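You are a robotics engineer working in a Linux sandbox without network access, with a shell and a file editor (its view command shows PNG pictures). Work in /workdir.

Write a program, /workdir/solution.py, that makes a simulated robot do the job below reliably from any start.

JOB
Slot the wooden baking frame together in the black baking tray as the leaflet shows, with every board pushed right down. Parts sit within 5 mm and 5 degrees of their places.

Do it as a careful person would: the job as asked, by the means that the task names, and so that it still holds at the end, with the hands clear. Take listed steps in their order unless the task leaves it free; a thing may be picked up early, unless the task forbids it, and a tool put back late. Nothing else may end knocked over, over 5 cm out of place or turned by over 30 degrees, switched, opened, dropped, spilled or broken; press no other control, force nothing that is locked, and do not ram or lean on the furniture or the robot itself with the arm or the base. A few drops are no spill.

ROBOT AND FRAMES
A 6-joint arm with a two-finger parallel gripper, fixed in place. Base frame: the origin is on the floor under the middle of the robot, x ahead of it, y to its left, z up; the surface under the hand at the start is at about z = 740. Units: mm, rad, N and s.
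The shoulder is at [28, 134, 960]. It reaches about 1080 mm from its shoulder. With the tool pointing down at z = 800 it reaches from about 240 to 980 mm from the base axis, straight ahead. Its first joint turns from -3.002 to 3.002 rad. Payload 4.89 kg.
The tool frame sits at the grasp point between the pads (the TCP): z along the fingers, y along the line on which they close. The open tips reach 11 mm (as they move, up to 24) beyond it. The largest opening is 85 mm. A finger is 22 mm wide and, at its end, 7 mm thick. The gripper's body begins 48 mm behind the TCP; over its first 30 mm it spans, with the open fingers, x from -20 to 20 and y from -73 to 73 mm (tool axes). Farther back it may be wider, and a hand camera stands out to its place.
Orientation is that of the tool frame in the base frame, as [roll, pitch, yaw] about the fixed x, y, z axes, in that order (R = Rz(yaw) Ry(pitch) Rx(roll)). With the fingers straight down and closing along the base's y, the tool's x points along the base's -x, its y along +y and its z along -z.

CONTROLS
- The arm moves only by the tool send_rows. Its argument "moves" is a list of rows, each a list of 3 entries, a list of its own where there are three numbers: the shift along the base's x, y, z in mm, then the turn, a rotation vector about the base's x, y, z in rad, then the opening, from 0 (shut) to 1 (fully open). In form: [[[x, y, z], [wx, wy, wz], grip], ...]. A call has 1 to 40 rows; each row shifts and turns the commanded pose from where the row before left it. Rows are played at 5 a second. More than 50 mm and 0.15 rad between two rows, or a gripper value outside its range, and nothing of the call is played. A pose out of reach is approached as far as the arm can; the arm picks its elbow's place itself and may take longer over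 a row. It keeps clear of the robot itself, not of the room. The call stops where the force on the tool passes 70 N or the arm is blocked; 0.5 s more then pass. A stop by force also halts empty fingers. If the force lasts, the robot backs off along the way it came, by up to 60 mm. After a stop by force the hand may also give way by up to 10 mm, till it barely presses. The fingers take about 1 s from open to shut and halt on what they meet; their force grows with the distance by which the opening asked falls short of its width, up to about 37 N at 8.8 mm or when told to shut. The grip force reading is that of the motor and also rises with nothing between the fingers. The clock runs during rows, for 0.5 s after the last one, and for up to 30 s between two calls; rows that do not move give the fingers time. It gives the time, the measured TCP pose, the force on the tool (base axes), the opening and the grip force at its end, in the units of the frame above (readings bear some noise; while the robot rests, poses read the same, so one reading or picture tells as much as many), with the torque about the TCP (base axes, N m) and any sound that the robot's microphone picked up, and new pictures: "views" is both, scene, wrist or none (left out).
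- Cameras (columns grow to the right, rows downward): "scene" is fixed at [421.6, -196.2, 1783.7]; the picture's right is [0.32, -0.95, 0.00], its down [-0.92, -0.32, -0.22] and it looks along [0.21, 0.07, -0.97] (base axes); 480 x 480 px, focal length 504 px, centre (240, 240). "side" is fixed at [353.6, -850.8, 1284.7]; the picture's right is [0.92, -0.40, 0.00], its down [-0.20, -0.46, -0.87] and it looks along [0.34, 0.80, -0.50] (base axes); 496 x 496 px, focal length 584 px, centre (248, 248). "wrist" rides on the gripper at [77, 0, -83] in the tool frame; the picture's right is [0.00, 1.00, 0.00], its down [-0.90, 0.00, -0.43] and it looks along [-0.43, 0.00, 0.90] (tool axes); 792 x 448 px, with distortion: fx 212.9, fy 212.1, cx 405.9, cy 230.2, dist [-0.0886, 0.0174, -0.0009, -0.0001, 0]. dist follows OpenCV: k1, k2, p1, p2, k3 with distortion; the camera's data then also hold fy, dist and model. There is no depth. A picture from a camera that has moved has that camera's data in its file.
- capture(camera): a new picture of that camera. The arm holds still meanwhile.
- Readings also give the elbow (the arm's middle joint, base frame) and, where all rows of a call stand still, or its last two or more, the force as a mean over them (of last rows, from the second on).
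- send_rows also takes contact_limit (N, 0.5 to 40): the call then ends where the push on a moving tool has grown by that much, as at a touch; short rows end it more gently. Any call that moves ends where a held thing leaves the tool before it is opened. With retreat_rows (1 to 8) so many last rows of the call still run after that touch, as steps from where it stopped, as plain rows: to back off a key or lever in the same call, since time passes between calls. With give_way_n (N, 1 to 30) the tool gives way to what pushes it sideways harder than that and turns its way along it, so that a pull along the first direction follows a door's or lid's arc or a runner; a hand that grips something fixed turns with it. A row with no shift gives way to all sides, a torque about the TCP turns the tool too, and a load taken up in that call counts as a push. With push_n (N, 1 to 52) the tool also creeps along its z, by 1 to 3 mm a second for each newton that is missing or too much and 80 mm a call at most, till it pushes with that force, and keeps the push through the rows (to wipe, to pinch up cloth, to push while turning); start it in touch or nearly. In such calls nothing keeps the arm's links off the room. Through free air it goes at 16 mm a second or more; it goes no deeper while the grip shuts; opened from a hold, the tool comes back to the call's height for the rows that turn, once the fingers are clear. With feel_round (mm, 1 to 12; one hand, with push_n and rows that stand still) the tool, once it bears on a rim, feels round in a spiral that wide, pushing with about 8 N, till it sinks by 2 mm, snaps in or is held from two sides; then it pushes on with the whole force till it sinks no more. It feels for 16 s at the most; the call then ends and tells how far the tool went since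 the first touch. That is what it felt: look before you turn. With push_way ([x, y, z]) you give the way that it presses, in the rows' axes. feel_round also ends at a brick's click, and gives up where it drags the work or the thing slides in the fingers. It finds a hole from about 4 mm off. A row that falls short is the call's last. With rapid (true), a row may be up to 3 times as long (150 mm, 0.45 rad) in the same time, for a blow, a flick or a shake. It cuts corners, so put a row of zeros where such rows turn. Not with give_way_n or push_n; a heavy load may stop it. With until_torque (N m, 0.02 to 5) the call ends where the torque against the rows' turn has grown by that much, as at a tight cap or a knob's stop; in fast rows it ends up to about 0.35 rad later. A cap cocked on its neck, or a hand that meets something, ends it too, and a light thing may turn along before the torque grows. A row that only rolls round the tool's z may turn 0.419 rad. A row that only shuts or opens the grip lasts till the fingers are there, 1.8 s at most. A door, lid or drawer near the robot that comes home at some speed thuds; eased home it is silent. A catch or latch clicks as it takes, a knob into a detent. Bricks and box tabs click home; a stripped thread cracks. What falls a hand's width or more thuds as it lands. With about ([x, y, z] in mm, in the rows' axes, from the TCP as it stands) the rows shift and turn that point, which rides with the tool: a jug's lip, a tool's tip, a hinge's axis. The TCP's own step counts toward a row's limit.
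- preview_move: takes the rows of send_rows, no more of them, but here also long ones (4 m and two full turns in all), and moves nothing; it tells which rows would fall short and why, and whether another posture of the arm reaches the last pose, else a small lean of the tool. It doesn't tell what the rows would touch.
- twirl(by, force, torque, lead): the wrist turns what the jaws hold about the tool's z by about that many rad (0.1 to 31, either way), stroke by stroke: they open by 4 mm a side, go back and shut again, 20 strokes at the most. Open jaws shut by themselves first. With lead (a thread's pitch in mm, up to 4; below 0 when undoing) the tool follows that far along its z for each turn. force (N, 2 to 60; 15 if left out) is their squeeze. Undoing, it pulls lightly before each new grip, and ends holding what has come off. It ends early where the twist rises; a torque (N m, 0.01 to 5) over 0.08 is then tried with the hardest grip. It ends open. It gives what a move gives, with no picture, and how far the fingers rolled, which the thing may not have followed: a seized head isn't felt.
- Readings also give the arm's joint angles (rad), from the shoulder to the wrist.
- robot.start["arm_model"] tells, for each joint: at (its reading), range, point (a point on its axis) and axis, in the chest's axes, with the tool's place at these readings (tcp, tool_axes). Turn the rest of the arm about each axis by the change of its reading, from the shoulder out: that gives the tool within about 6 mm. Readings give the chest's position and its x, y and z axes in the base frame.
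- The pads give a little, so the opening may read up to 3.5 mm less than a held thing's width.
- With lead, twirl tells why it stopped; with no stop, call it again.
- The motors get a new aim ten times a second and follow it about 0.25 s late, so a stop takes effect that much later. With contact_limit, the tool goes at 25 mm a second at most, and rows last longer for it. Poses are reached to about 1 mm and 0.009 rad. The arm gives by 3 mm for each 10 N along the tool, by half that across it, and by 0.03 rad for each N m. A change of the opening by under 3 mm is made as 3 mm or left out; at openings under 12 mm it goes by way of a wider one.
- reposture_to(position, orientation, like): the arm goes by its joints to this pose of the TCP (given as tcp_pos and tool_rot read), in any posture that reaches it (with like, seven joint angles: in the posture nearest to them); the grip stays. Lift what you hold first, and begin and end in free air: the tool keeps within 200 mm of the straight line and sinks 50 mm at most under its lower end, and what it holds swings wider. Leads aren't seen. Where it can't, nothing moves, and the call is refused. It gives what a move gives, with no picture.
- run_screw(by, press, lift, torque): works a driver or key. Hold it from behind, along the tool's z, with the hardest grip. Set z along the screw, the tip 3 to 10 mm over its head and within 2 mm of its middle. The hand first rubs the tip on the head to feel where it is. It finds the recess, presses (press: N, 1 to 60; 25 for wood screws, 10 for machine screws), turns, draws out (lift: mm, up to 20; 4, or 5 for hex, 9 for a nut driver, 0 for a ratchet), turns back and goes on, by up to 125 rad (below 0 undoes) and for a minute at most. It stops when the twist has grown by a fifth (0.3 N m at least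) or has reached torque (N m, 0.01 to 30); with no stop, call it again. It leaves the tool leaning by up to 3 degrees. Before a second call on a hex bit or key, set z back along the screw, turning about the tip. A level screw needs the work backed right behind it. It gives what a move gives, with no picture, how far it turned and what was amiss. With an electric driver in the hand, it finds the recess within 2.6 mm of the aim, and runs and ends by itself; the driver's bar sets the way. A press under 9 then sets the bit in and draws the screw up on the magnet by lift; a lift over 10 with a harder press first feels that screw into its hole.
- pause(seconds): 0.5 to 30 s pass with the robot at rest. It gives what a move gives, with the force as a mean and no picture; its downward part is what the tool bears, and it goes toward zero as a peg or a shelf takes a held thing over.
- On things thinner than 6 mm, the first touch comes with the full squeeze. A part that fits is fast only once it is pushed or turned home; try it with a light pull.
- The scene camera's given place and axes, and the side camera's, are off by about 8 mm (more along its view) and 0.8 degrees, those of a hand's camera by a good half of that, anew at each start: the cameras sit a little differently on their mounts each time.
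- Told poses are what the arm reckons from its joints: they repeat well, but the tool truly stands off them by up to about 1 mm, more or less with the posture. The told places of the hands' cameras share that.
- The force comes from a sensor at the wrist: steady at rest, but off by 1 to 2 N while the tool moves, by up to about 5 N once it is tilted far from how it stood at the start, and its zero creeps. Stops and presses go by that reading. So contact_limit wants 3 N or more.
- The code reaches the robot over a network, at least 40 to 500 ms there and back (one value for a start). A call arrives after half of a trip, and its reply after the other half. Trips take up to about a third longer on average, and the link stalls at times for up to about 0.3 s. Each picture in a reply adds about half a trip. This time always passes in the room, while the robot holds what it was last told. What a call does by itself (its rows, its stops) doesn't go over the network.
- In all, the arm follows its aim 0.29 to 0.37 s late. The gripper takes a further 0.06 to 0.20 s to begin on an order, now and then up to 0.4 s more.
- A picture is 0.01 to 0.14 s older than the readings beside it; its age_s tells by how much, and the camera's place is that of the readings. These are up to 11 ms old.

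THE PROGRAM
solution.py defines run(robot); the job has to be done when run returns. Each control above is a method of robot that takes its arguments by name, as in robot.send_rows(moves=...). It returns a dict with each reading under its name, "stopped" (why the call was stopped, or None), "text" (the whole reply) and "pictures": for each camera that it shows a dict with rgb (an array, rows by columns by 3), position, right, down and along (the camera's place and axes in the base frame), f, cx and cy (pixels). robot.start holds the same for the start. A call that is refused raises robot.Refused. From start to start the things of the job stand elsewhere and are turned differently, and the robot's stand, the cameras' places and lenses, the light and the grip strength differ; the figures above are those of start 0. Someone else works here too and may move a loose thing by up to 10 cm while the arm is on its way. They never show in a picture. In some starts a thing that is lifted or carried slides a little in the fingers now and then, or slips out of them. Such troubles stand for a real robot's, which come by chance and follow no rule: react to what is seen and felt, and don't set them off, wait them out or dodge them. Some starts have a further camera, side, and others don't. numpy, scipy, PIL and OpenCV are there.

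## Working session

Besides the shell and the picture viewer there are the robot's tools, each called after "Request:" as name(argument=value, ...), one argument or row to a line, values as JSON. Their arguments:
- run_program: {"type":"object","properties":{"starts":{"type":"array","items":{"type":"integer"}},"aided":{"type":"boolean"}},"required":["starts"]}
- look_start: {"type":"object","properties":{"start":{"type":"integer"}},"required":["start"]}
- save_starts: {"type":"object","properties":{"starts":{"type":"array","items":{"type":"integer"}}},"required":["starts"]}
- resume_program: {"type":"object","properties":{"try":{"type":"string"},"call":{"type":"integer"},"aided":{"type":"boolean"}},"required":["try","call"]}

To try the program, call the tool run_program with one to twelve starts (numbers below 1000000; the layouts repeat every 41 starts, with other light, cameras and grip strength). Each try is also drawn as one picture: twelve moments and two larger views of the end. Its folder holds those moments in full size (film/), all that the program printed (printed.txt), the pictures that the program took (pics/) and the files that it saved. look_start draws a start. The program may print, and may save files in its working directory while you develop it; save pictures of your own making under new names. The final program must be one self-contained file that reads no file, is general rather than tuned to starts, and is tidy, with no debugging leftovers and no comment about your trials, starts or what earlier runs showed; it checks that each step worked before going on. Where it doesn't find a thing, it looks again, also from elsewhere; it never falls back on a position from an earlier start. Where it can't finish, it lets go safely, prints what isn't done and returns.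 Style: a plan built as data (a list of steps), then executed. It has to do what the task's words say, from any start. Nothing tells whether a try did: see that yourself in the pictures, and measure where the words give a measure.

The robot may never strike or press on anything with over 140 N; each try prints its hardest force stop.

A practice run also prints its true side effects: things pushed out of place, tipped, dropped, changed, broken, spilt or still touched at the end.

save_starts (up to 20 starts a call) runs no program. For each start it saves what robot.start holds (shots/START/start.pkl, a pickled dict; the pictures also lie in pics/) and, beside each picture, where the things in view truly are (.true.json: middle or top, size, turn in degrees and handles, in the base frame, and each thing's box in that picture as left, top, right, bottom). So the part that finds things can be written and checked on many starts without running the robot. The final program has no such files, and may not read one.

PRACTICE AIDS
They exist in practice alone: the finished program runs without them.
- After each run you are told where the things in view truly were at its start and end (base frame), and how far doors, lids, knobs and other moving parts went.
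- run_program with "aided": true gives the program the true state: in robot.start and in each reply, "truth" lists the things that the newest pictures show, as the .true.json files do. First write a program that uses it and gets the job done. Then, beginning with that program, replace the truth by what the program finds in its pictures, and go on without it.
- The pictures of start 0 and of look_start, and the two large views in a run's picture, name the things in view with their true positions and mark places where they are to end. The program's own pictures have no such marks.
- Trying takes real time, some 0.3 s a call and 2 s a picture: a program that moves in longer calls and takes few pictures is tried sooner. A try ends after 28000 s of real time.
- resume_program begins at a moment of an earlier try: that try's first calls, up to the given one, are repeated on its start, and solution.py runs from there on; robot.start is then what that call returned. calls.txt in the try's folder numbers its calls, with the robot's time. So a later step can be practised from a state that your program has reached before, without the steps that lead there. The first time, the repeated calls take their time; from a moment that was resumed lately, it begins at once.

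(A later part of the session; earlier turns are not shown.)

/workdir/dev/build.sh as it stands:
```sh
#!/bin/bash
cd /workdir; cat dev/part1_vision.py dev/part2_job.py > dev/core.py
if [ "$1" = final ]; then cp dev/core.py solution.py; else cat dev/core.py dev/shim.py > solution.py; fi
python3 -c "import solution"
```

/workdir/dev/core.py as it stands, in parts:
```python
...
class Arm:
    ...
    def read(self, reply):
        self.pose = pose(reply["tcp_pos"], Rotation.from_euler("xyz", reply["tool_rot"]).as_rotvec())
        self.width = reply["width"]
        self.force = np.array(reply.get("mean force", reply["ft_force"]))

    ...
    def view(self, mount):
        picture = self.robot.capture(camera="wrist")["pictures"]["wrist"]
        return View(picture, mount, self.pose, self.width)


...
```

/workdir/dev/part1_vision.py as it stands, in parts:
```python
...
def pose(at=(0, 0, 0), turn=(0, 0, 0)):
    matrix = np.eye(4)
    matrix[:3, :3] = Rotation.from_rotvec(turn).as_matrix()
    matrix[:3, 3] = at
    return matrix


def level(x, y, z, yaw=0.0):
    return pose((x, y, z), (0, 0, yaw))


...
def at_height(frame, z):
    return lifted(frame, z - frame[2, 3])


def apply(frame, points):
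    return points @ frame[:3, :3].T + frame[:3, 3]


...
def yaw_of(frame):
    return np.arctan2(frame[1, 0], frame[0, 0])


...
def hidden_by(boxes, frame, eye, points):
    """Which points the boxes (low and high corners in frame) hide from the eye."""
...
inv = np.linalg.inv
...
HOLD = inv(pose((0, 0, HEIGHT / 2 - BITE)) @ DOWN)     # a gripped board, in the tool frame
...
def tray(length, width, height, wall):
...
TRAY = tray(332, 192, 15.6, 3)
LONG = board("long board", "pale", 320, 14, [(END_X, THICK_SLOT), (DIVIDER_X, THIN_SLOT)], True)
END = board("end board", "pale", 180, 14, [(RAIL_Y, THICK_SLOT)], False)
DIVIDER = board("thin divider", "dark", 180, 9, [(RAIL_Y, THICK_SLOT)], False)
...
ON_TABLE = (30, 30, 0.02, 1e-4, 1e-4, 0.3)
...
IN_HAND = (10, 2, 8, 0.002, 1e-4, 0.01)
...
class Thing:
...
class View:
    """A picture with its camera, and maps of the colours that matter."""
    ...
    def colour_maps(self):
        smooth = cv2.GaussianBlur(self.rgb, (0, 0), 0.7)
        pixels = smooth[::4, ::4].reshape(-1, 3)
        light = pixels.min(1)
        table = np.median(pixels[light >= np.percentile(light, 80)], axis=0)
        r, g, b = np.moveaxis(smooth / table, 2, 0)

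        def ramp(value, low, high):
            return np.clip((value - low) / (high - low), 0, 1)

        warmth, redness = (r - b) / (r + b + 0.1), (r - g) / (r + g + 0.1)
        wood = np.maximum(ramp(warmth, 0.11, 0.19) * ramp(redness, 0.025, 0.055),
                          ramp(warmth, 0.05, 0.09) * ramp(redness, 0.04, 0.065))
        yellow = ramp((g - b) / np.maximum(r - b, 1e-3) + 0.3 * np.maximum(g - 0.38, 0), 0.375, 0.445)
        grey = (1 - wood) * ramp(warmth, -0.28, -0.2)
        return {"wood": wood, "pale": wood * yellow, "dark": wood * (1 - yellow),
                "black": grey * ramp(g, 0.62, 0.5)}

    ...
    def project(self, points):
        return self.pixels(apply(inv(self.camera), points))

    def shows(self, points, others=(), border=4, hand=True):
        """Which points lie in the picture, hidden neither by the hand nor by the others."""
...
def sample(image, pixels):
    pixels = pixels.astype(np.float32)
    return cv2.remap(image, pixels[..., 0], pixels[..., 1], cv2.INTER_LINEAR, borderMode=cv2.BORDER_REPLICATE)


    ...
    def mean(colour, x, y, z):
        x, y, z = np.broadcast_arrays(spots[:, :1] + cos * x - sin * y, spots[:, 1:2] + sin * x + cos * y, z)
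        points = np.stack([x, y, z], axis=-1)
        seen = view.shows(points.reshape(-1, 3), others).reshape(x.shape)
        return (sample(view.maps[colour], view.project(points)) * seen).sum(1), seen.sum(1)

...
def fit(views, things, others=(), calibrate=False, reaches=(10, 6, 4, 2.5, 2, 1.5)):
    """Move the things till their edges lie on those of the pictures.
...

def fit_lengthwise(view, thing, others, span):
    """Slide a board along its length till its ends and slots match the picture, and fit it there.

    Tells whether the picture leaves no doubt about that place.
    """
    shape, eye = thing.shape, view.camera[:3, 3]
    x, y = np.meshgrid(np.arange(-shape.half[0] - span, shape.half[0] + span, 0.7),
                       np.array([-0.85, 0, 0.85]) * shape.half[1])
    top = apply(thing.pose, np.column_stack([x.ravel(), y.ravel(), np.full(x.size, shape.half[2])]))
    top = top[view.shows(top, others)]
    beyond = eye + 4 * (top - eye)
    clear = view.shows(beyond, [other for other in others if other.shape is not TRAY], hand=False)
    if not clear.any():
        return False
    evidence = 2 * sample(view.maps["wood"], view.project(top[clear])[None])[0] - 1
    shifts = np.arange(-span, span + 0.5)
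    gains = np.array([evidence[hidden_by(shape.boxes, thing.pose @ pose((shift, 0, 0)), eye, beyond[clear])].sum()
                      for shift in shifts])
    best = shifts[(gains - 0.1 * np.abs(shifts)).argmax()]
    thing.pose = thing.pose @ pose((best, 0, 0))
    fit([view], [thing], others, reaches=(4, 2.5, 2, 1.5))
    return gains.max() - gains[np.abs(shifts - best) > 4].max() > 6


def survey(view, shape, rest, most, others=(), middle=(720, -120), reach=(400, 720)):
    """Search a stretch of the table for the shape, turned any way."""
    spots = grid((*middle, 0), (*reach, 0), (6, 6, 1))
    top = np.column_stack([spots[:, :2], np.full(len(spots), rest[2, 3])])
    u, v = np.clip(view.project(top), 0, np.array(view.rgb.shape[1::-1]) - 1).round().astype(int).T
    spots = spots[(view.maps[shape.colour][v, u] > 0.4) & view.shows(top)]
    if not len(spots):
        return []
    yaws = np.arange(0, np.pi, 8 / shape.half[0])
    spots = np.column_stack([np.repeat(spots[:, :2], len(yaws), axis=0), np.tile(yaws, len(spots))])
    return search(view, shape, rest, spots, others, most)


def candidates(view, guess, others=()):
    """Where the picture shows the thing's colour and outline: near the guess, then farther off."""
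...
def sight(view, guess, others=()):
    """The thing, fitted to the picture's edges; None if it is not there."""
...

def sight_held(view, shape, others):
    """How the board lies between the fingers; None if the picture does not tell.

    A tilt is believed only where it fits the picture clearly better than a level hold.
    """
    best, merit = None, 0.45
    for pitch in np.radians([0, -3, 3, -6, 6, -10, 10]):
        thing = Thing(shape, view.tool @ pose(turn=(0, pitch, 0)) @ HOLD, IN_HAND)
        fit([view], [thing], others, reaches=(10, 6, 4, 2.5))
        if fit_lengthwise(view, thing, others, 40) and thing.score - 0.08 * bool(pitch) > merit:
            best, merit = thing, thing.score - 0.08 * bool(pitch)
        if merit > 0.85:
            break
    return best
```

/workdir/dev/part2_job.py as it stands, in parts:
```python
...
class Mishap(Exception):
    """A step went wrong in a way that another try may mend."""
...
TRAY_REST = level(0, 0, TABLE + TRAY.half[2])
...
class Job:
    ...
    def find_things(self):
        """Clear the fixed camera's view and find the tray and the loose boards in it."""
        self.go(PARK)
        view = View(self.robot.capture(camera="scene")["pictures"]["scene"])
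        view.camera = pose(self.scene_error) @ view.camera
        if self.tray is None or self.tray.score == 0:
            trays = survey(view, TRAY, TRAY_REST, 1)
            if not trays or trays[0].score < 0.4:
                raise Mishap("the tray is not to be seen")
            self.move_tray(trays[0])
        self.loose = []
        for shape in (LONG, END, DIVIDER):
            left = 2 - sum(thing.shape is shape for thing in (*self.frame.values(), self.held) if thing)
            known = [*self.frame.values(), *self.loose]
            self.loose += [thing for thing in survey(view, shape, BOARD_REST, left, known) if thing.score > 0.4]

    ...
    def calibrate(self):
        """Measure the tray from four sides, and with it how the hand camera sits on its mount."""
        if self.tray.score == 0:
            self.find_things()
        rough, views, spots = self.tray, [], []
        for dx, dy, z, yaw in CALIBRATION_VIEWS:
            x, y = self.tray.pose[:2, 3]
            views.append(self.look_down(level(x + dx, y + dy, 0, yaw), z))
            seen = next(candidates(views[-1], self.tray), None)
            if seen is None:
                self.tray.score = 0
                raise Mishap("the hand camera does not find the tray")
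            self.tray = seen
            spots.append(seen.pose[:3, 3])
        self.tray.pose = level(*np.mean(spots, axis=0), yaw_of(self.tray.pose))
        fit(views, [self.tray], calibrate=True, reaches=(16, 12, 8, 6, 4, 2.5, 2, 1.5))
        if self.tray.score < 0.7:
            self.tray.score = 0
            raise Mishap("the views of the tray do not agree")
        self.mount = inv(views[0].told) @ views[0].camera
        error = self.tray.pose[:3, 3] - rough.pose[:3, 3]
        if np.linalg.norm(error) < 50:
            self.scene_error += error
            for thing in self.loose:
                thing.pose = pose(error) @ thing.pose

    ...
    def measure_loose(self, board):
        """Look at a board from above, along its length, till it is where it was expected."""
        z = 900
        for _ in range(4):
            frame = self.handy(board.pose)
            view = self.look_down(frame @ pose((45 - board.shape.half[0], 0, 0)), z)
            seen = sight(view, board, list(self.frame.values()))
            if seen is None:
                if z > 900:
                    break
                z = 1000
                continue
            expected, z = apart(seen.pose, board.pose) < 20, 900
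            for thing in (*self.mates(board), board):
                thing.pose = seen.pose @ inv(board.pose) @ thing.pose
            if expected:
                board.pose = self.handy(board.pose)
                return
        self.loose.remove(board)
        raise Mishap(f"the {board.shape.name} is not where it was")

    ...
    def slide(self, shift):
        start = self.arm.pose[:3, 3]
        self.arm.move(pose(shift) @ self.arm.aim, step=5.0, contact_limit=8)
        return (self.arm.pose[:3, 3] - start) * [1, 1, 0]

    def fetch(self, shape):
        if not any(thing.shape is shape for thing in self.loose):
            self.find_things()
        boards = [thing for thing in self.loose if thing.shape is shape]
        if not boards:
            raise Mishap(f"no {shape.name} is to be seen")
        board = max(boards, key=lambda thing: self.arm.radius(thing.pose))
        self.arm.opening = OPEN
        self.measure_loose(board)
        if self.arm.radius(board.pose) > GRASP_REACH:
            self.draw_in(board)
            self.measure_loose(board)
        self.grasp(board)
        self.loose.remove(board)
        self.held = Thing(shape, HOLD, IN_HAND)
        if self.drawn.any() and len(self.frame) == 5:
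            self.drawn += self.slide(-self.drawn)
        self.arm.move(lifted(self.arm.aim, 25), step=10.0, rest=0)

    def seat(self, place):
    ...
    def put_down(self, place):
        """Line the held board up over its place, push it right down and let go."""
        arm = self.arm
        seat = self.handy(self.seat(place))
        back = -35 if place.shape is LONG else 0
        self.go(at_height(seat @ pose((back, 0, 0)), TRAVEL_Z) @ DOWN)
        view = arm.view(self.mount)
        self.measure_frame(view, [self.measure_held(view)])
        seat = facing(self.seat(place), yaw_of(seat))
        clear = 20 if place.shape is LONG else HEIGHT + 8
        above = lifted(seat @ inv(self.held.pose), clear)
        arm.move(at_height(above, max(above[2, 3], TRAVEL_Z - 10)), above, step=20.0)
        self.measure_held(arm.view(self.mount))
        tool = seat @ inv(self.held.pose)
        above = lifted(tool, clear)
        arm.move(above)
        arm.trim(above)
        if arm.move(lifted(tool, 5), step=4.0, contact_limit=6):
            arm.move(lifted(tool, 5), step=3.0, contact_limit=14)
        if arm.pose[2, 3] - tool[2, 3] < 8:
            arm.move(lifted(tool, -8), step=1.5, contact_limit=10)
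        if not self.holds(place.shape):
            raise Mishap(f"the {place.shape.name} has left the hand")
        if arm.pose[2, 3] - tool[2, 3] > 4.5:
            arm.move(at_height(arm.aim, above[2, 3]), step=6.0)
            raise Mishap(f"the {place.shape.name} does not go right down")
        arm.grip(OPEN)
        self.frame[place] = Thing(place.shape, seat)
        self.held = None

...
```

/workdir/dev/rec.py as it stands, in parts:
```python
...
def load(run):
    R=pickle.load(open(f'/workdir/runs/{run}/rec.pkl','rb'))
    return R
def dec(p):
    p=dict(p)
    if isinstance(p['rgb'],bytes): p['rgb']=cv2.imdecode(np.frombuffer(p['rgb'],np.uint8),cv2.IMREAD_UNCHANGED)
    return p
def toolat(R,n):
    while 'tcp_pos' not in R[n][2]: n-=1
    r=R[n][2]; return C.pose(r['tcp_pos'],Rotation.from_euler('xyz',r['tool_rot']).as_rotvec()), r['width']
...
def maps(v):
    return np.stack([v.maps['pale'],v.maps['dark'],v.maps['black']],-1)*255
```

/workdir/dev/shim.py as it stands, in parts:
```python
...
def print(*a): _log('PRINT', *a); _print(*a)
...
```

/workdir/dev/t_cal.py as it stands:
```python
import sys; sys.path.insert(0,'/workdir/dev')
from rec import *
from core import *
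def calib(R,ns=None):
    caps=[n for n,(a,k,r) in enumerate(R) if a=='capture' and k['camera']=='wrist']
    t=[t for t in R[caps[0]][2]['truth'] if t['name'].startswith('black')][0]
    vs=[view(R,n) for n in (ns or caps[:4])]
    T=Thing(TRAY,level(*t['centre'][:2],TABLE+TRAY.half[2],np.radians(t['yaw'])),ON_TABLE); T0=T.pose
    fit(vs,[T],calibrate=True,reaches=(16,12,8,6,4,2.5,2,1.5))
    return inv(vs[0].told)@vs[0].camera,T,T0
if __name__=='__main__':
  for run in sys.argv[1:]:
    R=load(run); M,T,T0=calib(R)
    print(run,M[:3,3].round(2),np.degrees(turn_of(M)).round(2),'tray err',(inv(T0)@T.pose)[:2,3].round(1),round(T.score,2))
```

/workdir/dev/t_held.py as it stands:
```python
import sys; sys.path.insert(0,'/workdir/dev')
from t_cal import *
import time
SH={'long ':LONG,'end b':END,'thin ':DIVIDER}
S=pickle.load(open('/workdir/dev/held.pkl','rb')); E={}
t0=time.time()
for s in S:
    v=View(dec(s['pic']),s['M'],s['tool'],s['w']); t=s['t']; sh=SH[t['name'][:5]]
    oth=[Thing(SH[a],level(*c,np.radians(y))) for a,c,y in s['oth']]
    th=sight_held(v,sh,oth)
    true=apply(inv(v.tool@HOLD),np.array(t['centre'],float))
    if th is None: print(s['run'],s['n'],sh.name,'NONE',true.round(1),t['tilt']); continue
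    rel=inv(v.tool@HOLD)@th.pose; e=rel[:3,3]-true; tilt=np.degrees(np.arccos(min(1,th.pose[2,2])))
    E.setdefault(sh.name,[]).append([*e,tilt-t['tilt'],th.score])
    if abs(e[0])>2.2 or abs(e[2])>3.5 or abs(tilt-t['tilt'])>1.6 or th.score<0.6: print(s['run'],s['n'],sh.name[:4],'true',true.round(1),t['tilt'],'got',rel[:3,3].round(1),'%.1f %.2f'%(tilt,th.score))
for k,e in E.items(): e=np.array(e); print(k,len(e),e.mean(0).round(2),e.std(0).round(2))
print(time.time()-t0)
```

View /workdir/dev/t.png

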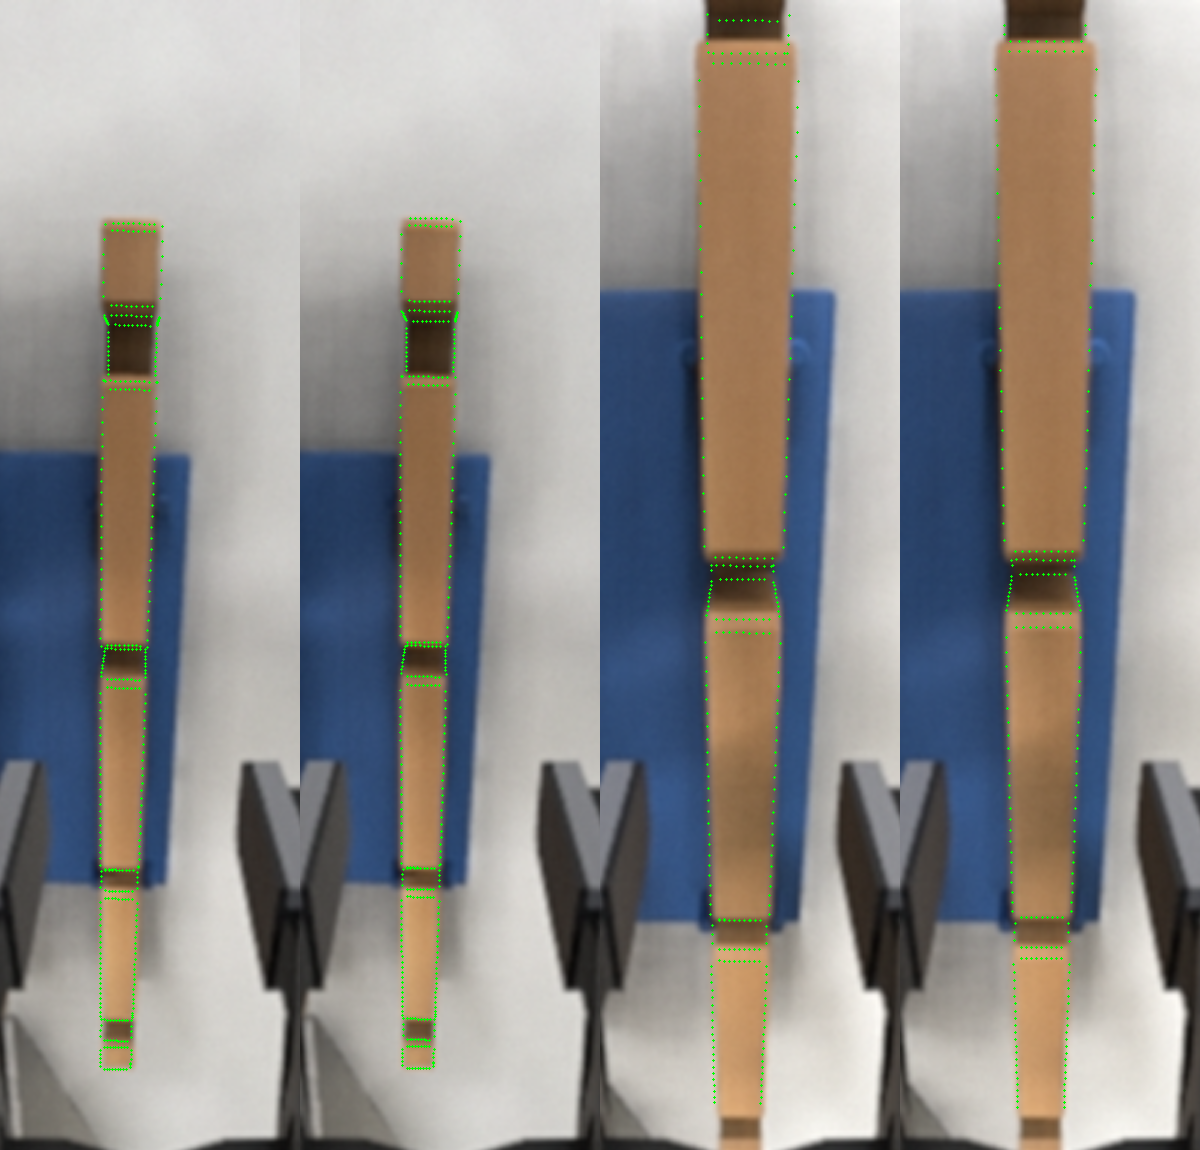

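```bash
cd /workdir && python3 - <<'E'
p='dev/part1_vision.py'; s=open(p).read()
a=s.index('def fit_lengthwise'); b=s.index('def survey')
s=s[:a]+'''def fit_lengthwise(view, thing, others, span):
    """Slide a board along its length till its ends and slots match the picture, and fit it there.

    Tells whether the picture leaves no doubt about that place.
    """
    shape, eye = thing.shape, view.camera[:3, 3]
    x, y = np.meshgrid(np.arange(-shape.half[0] - span, shape.half[0] + span, 0.7),
                       np.array([-0.7, 0, 0.7]) * shape.half[1])
    top = apply(thing.pose, np.column_stack([x.ravel(), y.ravel(), np.full(x.size, shape.half[2])]))
    top = top[view.shows(top, others)]
    beyond = eye + 4 * (top - eye)
    clear = view.shows(beyond, [other for other in others if other.shape is not TRAY], hand=False)
    if not clear.any():
        return False
    wooden = 2 * sample(view.maps["wood"], view.project(top[clear])[None])[0] - 1
    across = shape.points[np.abs(shape.points[:, 1]) < 0.6 * shape.half[1]]
    shifts, gains = np.arange(-span, span + 0.1, 0.5), []
    for shift in shifts:
        moved = Thing(shape, thing.pose @ pose((shift, 0, 0)))
        edges = apply(moved.pose, across)
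        seen = view.shows(edges, [moved, *others])
        gains.append(wooden[hidden_by(shape.boxes, moved.pose, eye, beyond[clear])].sum()
                     + 2 * sample(view.maps["edge"], view.project(edges)[None])[0] @ seen
                     - 20 * (shift / span) ** 2)
    gains = np.array(gains)
    best = shifts[gains.argmax()]
    thing.pose = thing.pose @ pose((best, 0, 0))
    fit([view], [thing], others, reaches=(2.5, 2.5, 2, 1.5))
    thing.margin = gains.max() - gains[np.abs(shifts - best) > 4].max()
    return gains.max() - gains[np.abs(shifts - best) > 4].max() > 6


'''+s[b:]
s=s.replace('''        return {"wood": wood, "pale": wood * yellow, "dark": wood * (1 - yellow),
                "black": grey * ramp(g, 0.62, 0.5)}''','''        slopes = np.array(np.gradient(np.log(smooth + 30), axis=(0, 1)))
        return {"wood": wood, "pale": wood * yellow, "dark": wood * (1 - yellow),
                "black": grey * ramp(g, 0.62, 0.5), "edge": ramp(np.sqrt((slopes ** 2).sum((0, 3))), 0.025, 0.12)}''')
a=s.index('def sight_held')
s=s[:a]+'''def sight_held(view, shape, others):
    """How the board lies between the fingers; None if the picture does not tell."""
    thing = Thing(shape, view.tool @ HOLD, IN_HAND)
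    fit([view], [thing], others, reaches=(10, 6, 4, 2.5))
    return thing if fit_lengthwise(view, thing, others, 12) and thing.score > 0.45 else None
'''
open(p,'w').write(s)
E
dev/build.sh; python3 dev/t_held.py
cat > dev/loose_set.py <<'E'
import sys,glob,os; sys.path.insert(0,'/workdir/dev')
from t_cal import *
SH={'long ':LONG,'end b':END,'thin ':DIVIDER}
out=[]
for d in sorted(glob.glob('/workdir/runs/01[3-9]_*')+glob.glob('/workdir/runs/02*')):
    run=os.path.basename(d)
    if not os.path.exists(d+'/rec.pkl') or run in('014_start4',): continue
    R=load(run)
    try: M,T,_=calib(R)
    except Exception as e: continue
    if T.score<0.7: print(run,'bad cal'); continue
    for n,(name,kw,rep) in enumerate(R):
        if name!='capture' or kw['camera']!='wrist' or not 30<toolat(R,n)[1]<45: continue
        tool,w=toolat(R,n)
        bs=[t for t in rep['truth'] if t['name'][:5] in SH and t['centre'][2]==775 and abs(apply(inv(tool),np.array(t['centre'],float))[1])<25 and abs(apply(inv(tool),np.array(t['centre'],float))[0])<70]
        if bs: out.append(dict(run=run,n=n,M=M,tool=tool,w=w,pic=rep['pictures']['wrist'],t=bs[0]))
pickle.dump(out,open('/workdir/dev/loose.pkl','wb')); print(len(out))
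E
python3 dev/loose_set.py
cat > dev/t_loose.py <<'E'
import sys; sys.path.insert(0,'/workdir/dev')
from t_cal import *
SH={'long ':LONG,'end b':END,'thin ':DIVIDER}
S=pickle.load(open('/workdir/dev/loose.pkl','rb')); E={}; rng=np.random.default_rng(0)
for s in S:
    v=View(dec(s['pic']),s['M'],s['tool'],s['w']); t=s['t']; sh=SH[t['name'][:5]]
    P=level(*t['centre'],np.radians(t['yaw'])); hover=s['tool'][2,3]<850
    if hover:
        th=Thing(sh,P@level(*rng.normal(0,[6,1]),0)); fit([v],[th]); ok=fit_lengthwise(v,th,[],30)
    else:
        th=sight(v,Thing(sh,P@level(*rng.normal(0,[12,6]),0,rng.normal(0,.03)))); ok=True
    if th is None: print(s['run'],s['n'],sh.name,'NONE'); continue
    e=(inv(P)@th.pose)[:3,3]; E.setdefault((sh.name,hover),[]).append([*e,th.score,th.margin])
    if abs(e[0])>2.3 or abs(e[1])>2 or th.score<.65 or th.margin<8: print(s['run'],s['n'],sh.name[:4],hover,e.round(1),'%.2f %.0f'%(th.score,th.margin))
for k,e in E.items(): e=np.array(e); print(k,len(e),e.mean(0).round(2),e.std(0).round(2))
E
python3 dev/t_loose.py
```

```text
011_start0 19 long board NONE [3.9 1.4 1. ] 0
011_start1 84 end  true [-28.4   0.1  -3.8] 5 got [-11.5   1.4  -8.6] 0.2 0.60
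011_start15 19 long true [-28.8  -0.8  -0.2] 0 got [-26.6  -1.2  -0.7] 0.2 0.68
012_start15 76 end  true [ 0.7  0.4 -0.2] 0 got [0.8 0.2 5. ] 0.1 0.60
012_start3 34 long true [-3.5  0.1 -2.8] 0 got [-4.4  0.9 -7.4] 2.9 0.68
012_start3 54 long board NONE [-3.5  0.1 -1.8] 0
012_start3 86 long true [-0.4 -0.3 -2.8] 2 got [-1.8  1.1 -6. ] 0.2 0.71
013_start3 120 thin true [-0.5 -0.1 -1.2] 0 got [-2.  -1.5 -0.2] 0.1 0.58
014_start5 102 thin true [-1.4 -0.5  1. ] 0 got [ 1.1 -0.3  3.1] 0.1 0.71
014_start7 115 thin true [-1.5  0.1 -0.7] 0 got [-1.7  1.1 -1.3] 0.6 0.55
014_start8 105 thin true [1.2 0.6 0.9] 1 got [-0.2  1.  -2.8] 0.3 0.75
014_start8 107 thin true [1.4 0.1 1.2] 0 got [-0.   0.7 -2.7] 0.3 0.82
long board 88 [ 0.11  0.34 -0.14  0.19  0.86] [0.95 0.84 0.75 0.41 0.07]
end board 68 [ 0.14  0.16 -1.08  0.14  0.91] [2.25 0.95 1.13 0.65 0.07]
thin divider 53 [-0.14 -0.09 -1.13  0.13  0.74] [1.04 0.94 1.57 0.3  0.08]
40.43327498435974
209
014_start11 36 long True [-3.1  0.4  0.2] 0.87 40
014_start9 14 long True [ 2.3 -1.   0.2] 0.94 42
('long board', np.False_) 32 [ 7.0000e-02  1.1000e-01 -4.0000e-02  9.3000e-01  1.5594e+02] [ 1.11  0.84  0.15  0.03 13.75]
('long board', np.True_) 31 [2.000e-02 1.700e-01 4.000e-02 9.100e-01 5.717e+01] [ 1.26  0.84  0.17  0.03 13.11]
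('end board', np.False_) 32 [-2.900e-01 -7.000e-02 -1.000e-02  9.500e-01  5.789e+01] [0.85 0.8  0.1  0.04 7.11]
('end board', np.True_) 30 [-2.300e-01 -5.000e-02  8.000e-02  9.500e-01  5.557e+01] [ 0.85  0.8   0.12  0.03 10.98]
('thin divider', np.False_) 44 [-3.700e-01 -3.000e-02  4.000e-02  9.500e-01  4.766e+01] [0.88 0.88 0.08 0.06 5.58]
('thin divider', np.True_) 40 [-3.000e-01  3.000e-02  1.100e-01  9.500e-01  4.663e+01] [ 0.81  0.9   0.1   0.04 13.62]
```

```bash
cd /workdir && head -c 700 dev/truth.txt; echo; ls shots | tr '\n' ' '; ls shots/3 shots/3/pics; python3 - <<'E'
import json,glob,pickle,numpy as np,os
for s in range(40):
    f=glob.glob(f'shots/{s}/pics/*scene*.true.json')
    if not f: continue
    T=json.load(open(f[0])); st=pickle.load(open(f'shots/{s}/start.pkl','rb'))
    T=T if isinstance(T,list) else T.get('things',T)
    ax=(np.array(st['chest position'])+st['arm_model']['point'][0])[:2]
    r=sorted([np.linalg.norm(np.array(t['centre'][:2])-ax) for t in T if t['name'][:4] in('end ','thin','long')])
    if r[-1]>895: print(s,np.round(r[-3:]),end='; ')
print([t['name']+str(t['size']) for t in T])
E
```

```text
0 [505.7, 241.9, 994.9] {'scene': ((480, 480), 503.9, [422.0, -196.0, 1784.0]), 'wrist': ((448, 792), 212.9, [430.0, 243.0, 1078.0]), 'side': ((496, 496), 584.4, [354.0, -851.0, 1285.0])}
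     black baking tray [719.0, -71.0, 748.0] [332.0, 192.0, 16.0] 171.0 0
     drying stand [709.0, 233.0, 751.0] [200.0, 108.0, 22.0] -10.0 0
     end board [614.0, -374.0, 775.0] [180.0, 14.0, 58.0] -90.0 0
     end board [742.0, -373.0, 775.0] [180.0, 14.0, 58.0] -90.0 0
     long board [704.0, 202.0, 775.0] [320.0, 14.0, 58.0] -10.0 0
     long board [715.0, 265.0, 775.0] [320.0, 14.0, 58.0] -10.0 0
     thin divider [550.0, -374.0, 775.0] [180.0, 9.0, 58.0] -90.0 0
     thin divider [678.0, -373.0, 775
0 1 10 100001 1026 11 12 13 14 15 16 17 18 19 2 20 21 22 23 24 25 26 27 28 29 3 30 31 32 33 34 35 36 37 38 39 4 41 42 5 5003 6 7 8 83 9 shots/3:
pics
start.pkl

shots/3/pics:
000_scene.json
000_scene.png
000_scene.true.json
000_side.json
000_side.png
000_side.true.json
000_wrist.json
000_wrist.png
000_wrist.true.json
1 [851. 915. 979.]; 2 [863. 903. 945.]; 3 [811. 868. 926.]; 7 [803. 866. 929.]; 8 [785. 837. 898.]; 9 [802. 863. 924.]; 10 [823. 848. 897.]; 11 [800. 855. 909.]; 12 [798. 861. 925.]; 16 [812. 861. 910.]; 20 [821. 866. 914.]; 22 [786. 850. 914.]; 23 [825. 888. 951.]; 24 [815. 877. 938.]; 25 [877. 915. 955.]; 28 [859. 915. 971.]; 31 [773. 836. 900.]; 32 [852. 904. 957.]; 35 [862. 921. 981.]; 36 [806. 868. 929.]; 37 [843. 895. 949.]; 38 [801. 858. 914.]; ['black baking tray[332.0, 192.0, 16.0]', 'long board[320.0, 14.0, 58.0]', 'end board[180.0, 14.0, 58.0]', 'thin divider[180.0, 9.0, 58.0]', 'long board[320.0, 14.0, 58.0]', 'end board[180.0, 14.0, 58.0]', 'thin divider[180.0, 9.0, 58.0]', 'drying stand[200.0, 108.0, 22.0]']
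```

```bash
cd /workdir && for r in 014_start9 013_start1 012_start1; do echo "--- $r"; grep -v " n2 d" runs/$r/log.txt | grep -B4 -A1 "held thing left" | cut -c1-170 | grep -v "^--" | grep -v "== put"; done
```

```text
--- 014_start9
  #38 t71 n4 d[0.0, 0.0, 0.0]  -> [713.7, 179.1, 791.2] F [-0.0, -0.3, 0.8] w 14.1  
   grasped (713.9 179.1 774.7 y-7.31 p0.02 r-0.07)
  #39 t73 n4 d[0.0, 0.0, 25.0]  -> [713.3, 179.2, 816.6] F [0.2, -0.4, -1.9] w 14.1  
  #40 t74 n13 d[-19.0, -173.4, 77.3]  -> [712.4, 167.1, 893.7] F [-0.1, 0.2, 0.0] w 0.0 STOP in row 5: the held thing left the tool; the commanded pose is now t 
PRINT stand the second long board in the tray: the arm was stopped on its way (stopped in row 5: the held thing left the tool; the commanded pose is now the measured one)
  #41 t76 n4 d[0.0, 0.0, 0.0]  -> [712.5, 166.6, 893.8] F [-0.2, 0.1, -0.1] w 38.1  
  #132 t227 n4 d[0.0, 0.0, 0.0]  -> [773.2, -446.9, 792.2] F [0.2, -0.5, 0.4] w 8.8  
   grasped (774.2 -447.8 775.2 y75.33 p0.00 r0.00)
  #133 t229 n4 d[0.0, 0.0, 25.0]  -> [774.0, -447.0, 817.3] F [0.0, -0.4, -0.6] w 8.8  
  #134 t231 n21 d[-106.1, 399.2, 76.8]  -> [764.6, -414.2, 893.7] F [0.1, -0.8, -0.1] w 0.0 STOP in row 6: the held thing left the tool; the commanded pose is now t 
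PRINT slot in the first divider: the arm was stopped on its way (stopped in row 6: the held thing left the tool; the commanded pose is now the measured one)
  #135 t233 n4 d[0.0, 0.0, 0.0]  -> [764.5, -414.2, 893.7] F [0.1, -0.7, 0.0] w 38.1  
--- 013_start1
  #94 t171 n4 d[0.0, 0.0, 0.0]  -> [679.3, -463.8, 791.9] F [-0.4, -0.2, 0.0] w 14.0  
   grasped (678.7 -464.0 774.8 y53.31 p0.01 r-0.00)
  #95 t173 n4 d[0.0, 0.0, 25.0]  -> [679.3, -464.1, 817.2] F [-0.8, 0.1, -1.4] w 14.0  
  #96 t174 n20 d[163.6, 335.2, 77.2]  -> [689.7, -439.8, 894.7] F [-0.8, -0.3, -0.3] w 0.0 STOP in row 6: the held thing left the tool; the commanded pose is now t 
PRINT slot in the second end board: the arm was stopped on its way (stopped in row 6: the held thing left the tool; the commanded pose is now the measured one)
  #97 t177 n4 d[0.0, 0.0, 0.0]  -> [689.8, -439.4, 894.7] F [-0.8, -0.4, -0.4] w 38.1  
--- 012_start1
  #41 t75 n4 d[0.0, 0.0, 0.0]  -> [766.8, 51.6, 793.0] F [-0.1, -0.2, 0.1] w 14.0  
   grasped (766.8 51.7 775.5 y-0.33 p0.02 r-0.03)
  #42 t76 n4 d[0.0, 0.0, 25.0]  -> [766.8, 51.7, 818.0] F [0.1, -0.3, -2.1] w 14.0  
  #43 t78 n8 d[-79.0, -98.2, 76.5]  -> [735.5, 18.2, 883.4] F [0.2, -0.3, -0.6] w 0.0 STOP in row 5: the held thing left the tool; the commanded pose is now t 
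PRINT stand the second long board in the tray: the arm was stopped on its way (stopped in row 5: the held thing left the tool; the commanded pose is now the measured one)
  #44 t80 n4 d[0.0, 0.0, 0.0]  -> [735.3, 17.8, 883.4] F [0.2, -0.1, -0.2] w 38.1  
```

```bash
cd /workdir && python3 - <<'E'
p='dev/part1_vision.py'; s=open(p).read()
s=s.replace("    thing.margin = gains.max() - gains[np.abs(shifts - best) > 4].max()\n","")
s=s.replace('''    spots = spots[(view.maps[shape.colour][v, u] > 0.4) & view.shows(top)]
''','''    free = (view.maps[shape.colour][v, u] > 0.4) & view.shows(top)
    for other in others:
        free &= (np.abs(apply(inv(other.pose), top)[:, :2]) > other.shape.half[:2] + 8).any(1)
    spots = spots[free]
''')
s=s.replace('''    """Search a stretch of the table for the shape, turned any way."""''','''    """Search a stretch of the table for the shape, turned any way, clear of the others."""''')
open(p,'w').write(s)
p='dev/part2_job.py'; s=open(p).read()
s=s.replace('''            seen = next(candidates(views[-1], self.tray), None)
            if seen is None:
                self.tray.score = 0
                raise Mishap("the hand camera does not find the tray")
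            self.tray = seen
            spots.append(seen.pose[:3, 3])
        self.tray.pose = level(*np.mean(spots, axis=0), yaw_of(self.tray.pose))
''','''            guesses = [Thing(TRAY, at_height(self.tray.pose, TRAY_REST[2, 3] + rise), ON_TABLE)
                       for rise in (0, 10, -10, 20, -20)]
            seen = next((thing for guess in guesses for thing in candidates(views[-1], guess)), None)
            if seen is None:
                self.tray.score = 0
                raise Mishap("the hand camera does not find the tray")
            self.tray = seen
            spots.append(seen.pose[:2, 3])
        self.tray.pose = level(*np.mean(spots, axis=0), 0, yaw_of(self.tray.pose)) @ TRAY_REST
''')
s=s.replace("known = [*self.frame.values(), *self.loose]","known = [self.tray, *self.frame.values(), *self.loose]")
s=s.replace("seen = sight(view, board, list(self.frame.values()))","seen = sight(view, board, [self.tray, *self.frame.values()])")
s=s.replace('''            self.drawn += self.slide(-self.drawn)
''','''            self.slide(-self.drawn)
            self.drawn = np.zeros(3)
''')
s=s.replace("if arm.pose[2, 3] - tool[2, 3] < 8:","if arm.pose[2, 3] - tool[2, 3] < 12:")
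s=s.replace("if arm.pose[2, 3] - tool[2, 3] > 4.5:","if arm.pose[2, 3] - tool[2, 3] > (4.5 if place.shape is LONG else 8):")
open(p,'w').write(s)
E
dev/build.sh; cat dev/test_survey.py | head -30; python3 dev/test_survey.py 0 40 2>&1 | tail -12 | cut -c1-200
```

```text
import sys,time,pickle; sys.path.insert(0,'dev')
from part1_vision import *
from layouts import truth
for s in range(int(sys.argv[1]),int(sys.argv[2])):
    v=View(pickle.load(open(f'shots/{s}/start.pkl','rb'))['pictures']['scene']); T=truth(s); out=[]; t0=time.time()
    for sh,z,n in ((TRAY,748,2),(LONG,775,3),(END,775,3),(DIVIDER,775,3)):
        o=[]
        for th in survey(v,sh,level(0,0,z),n):
            c=min([t for t in T if sh.name in t['name']],key=lambda t:np.linalg.norm(th.pose[:2,3]-t['centre'][:2]))
            e=np.linalg.norm(th.pose[:2,3]-c['centre'][:2])
            o.append('%.2f'%th.score+('(%d,%d)'%(e,np.degrees(wrap(yaw_of(th.pose)-np.radians(c['yaw']),np.pi))) if e<45 else 'X'))
        out.append(' '.join(o))
    print(s,'%.1fs'%(time.time()-t0),' | '.join(out))
28 0.9s 0.98(9,0) 0.57X | 0.97(5,0) 0.97(5,0) 0.62X | 0.97(10,-1) 0.97(10,-1) 0.96X | 0.97(7,1) 0.97(9,1) 0.27X
29 1.1s 0.97(13,0) 0.54X | 0.97(11,0) 0.93(12,0) 0.55X | 0.97(10,-1) 0.97(11,1) 0.89X | 0.97(12,-1) 0.97(10,1) 0.34X
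30 1.3s 0.98(5,0) 0.40X | 0.97(1,0) 0.97(2,0) 0.55X | 0.97(6,-1) 0.97(6,-1) 0.97X | 0.97(5,-1) 0.97(4,-1) 0.30X
31 0.8s 0.98(1,0) 0.43X | 0.97(5,0) 0.96(8,0) 0.55X | 0.97(6,-1) 0.97(6,-1) 0.92X | 0.97(6,-1) 0.97(5,-1) 0.25X
32 0.8s 0.98(7,0) 0.46X | 0.97(5,0) 0.97(5,0) 0.56X | 0.97(10,0) 0.97(12,0) 0.95X | 0.96(10,0) 0.97(9,0) 0.45X
33 1.0s 0.44X 0.45X | 0.97(3,0) 0.94(6,0) 0.65X | 0.97(12,2) 0.97(12,1) 0.95X | 0.97(13,1) 0.96(11,1) 0.27X
34 0.7s 0.98(4,0) 0.59X | 0.97(3,0) 0.88(1,1) 0.68X | 0.97(8,-1) 0.97(9,-1) 0.96X | 0.97(8,-1) 0.97(7,0) 0.26X
35 0.6s 0.98(27,0) 0.35X | 0.97(18,1) 0.97(19,0) 0.62X | 0.97(44,3) 0.97(38,3) 0.88X | 0.94(39,3) 0.94(37,2) 0.26X
36 1.3s 0.98(9,0) 0.47X | 0.97(9,0) 0.97(13,0) 0.62X | 0.97(8,-1) 0.97(6,-1) 0.96X | 0.97(7,-1) 0.97(6,-1) 0.28X
37 0.9s 0.98(5,0) 0.67X | 0.97(6,1) 0.97(7,0) 0.59X | 0.97(14,1) 0.97(14,1) 0.96X | 0.97(12,1) 0.97(13,1) 0.27X
38 0.7s 0.98(15,0) 0.50X | 0.97(14,0) 0.63X 0.62X | 0.97(13,1) 0.97(16,1) 0.97X | 0.97(12,1) 0.96(12,1) 0.25X
39 1.1s 0.84(15,0) 0.39X | 0.97(12,-1) 0.84(11,-1) 0.59X | 0.97(15,-2) 0.97(17,-2) 0.95X | 0.96(14,-1) 0.90(12,0) 0.41X
```

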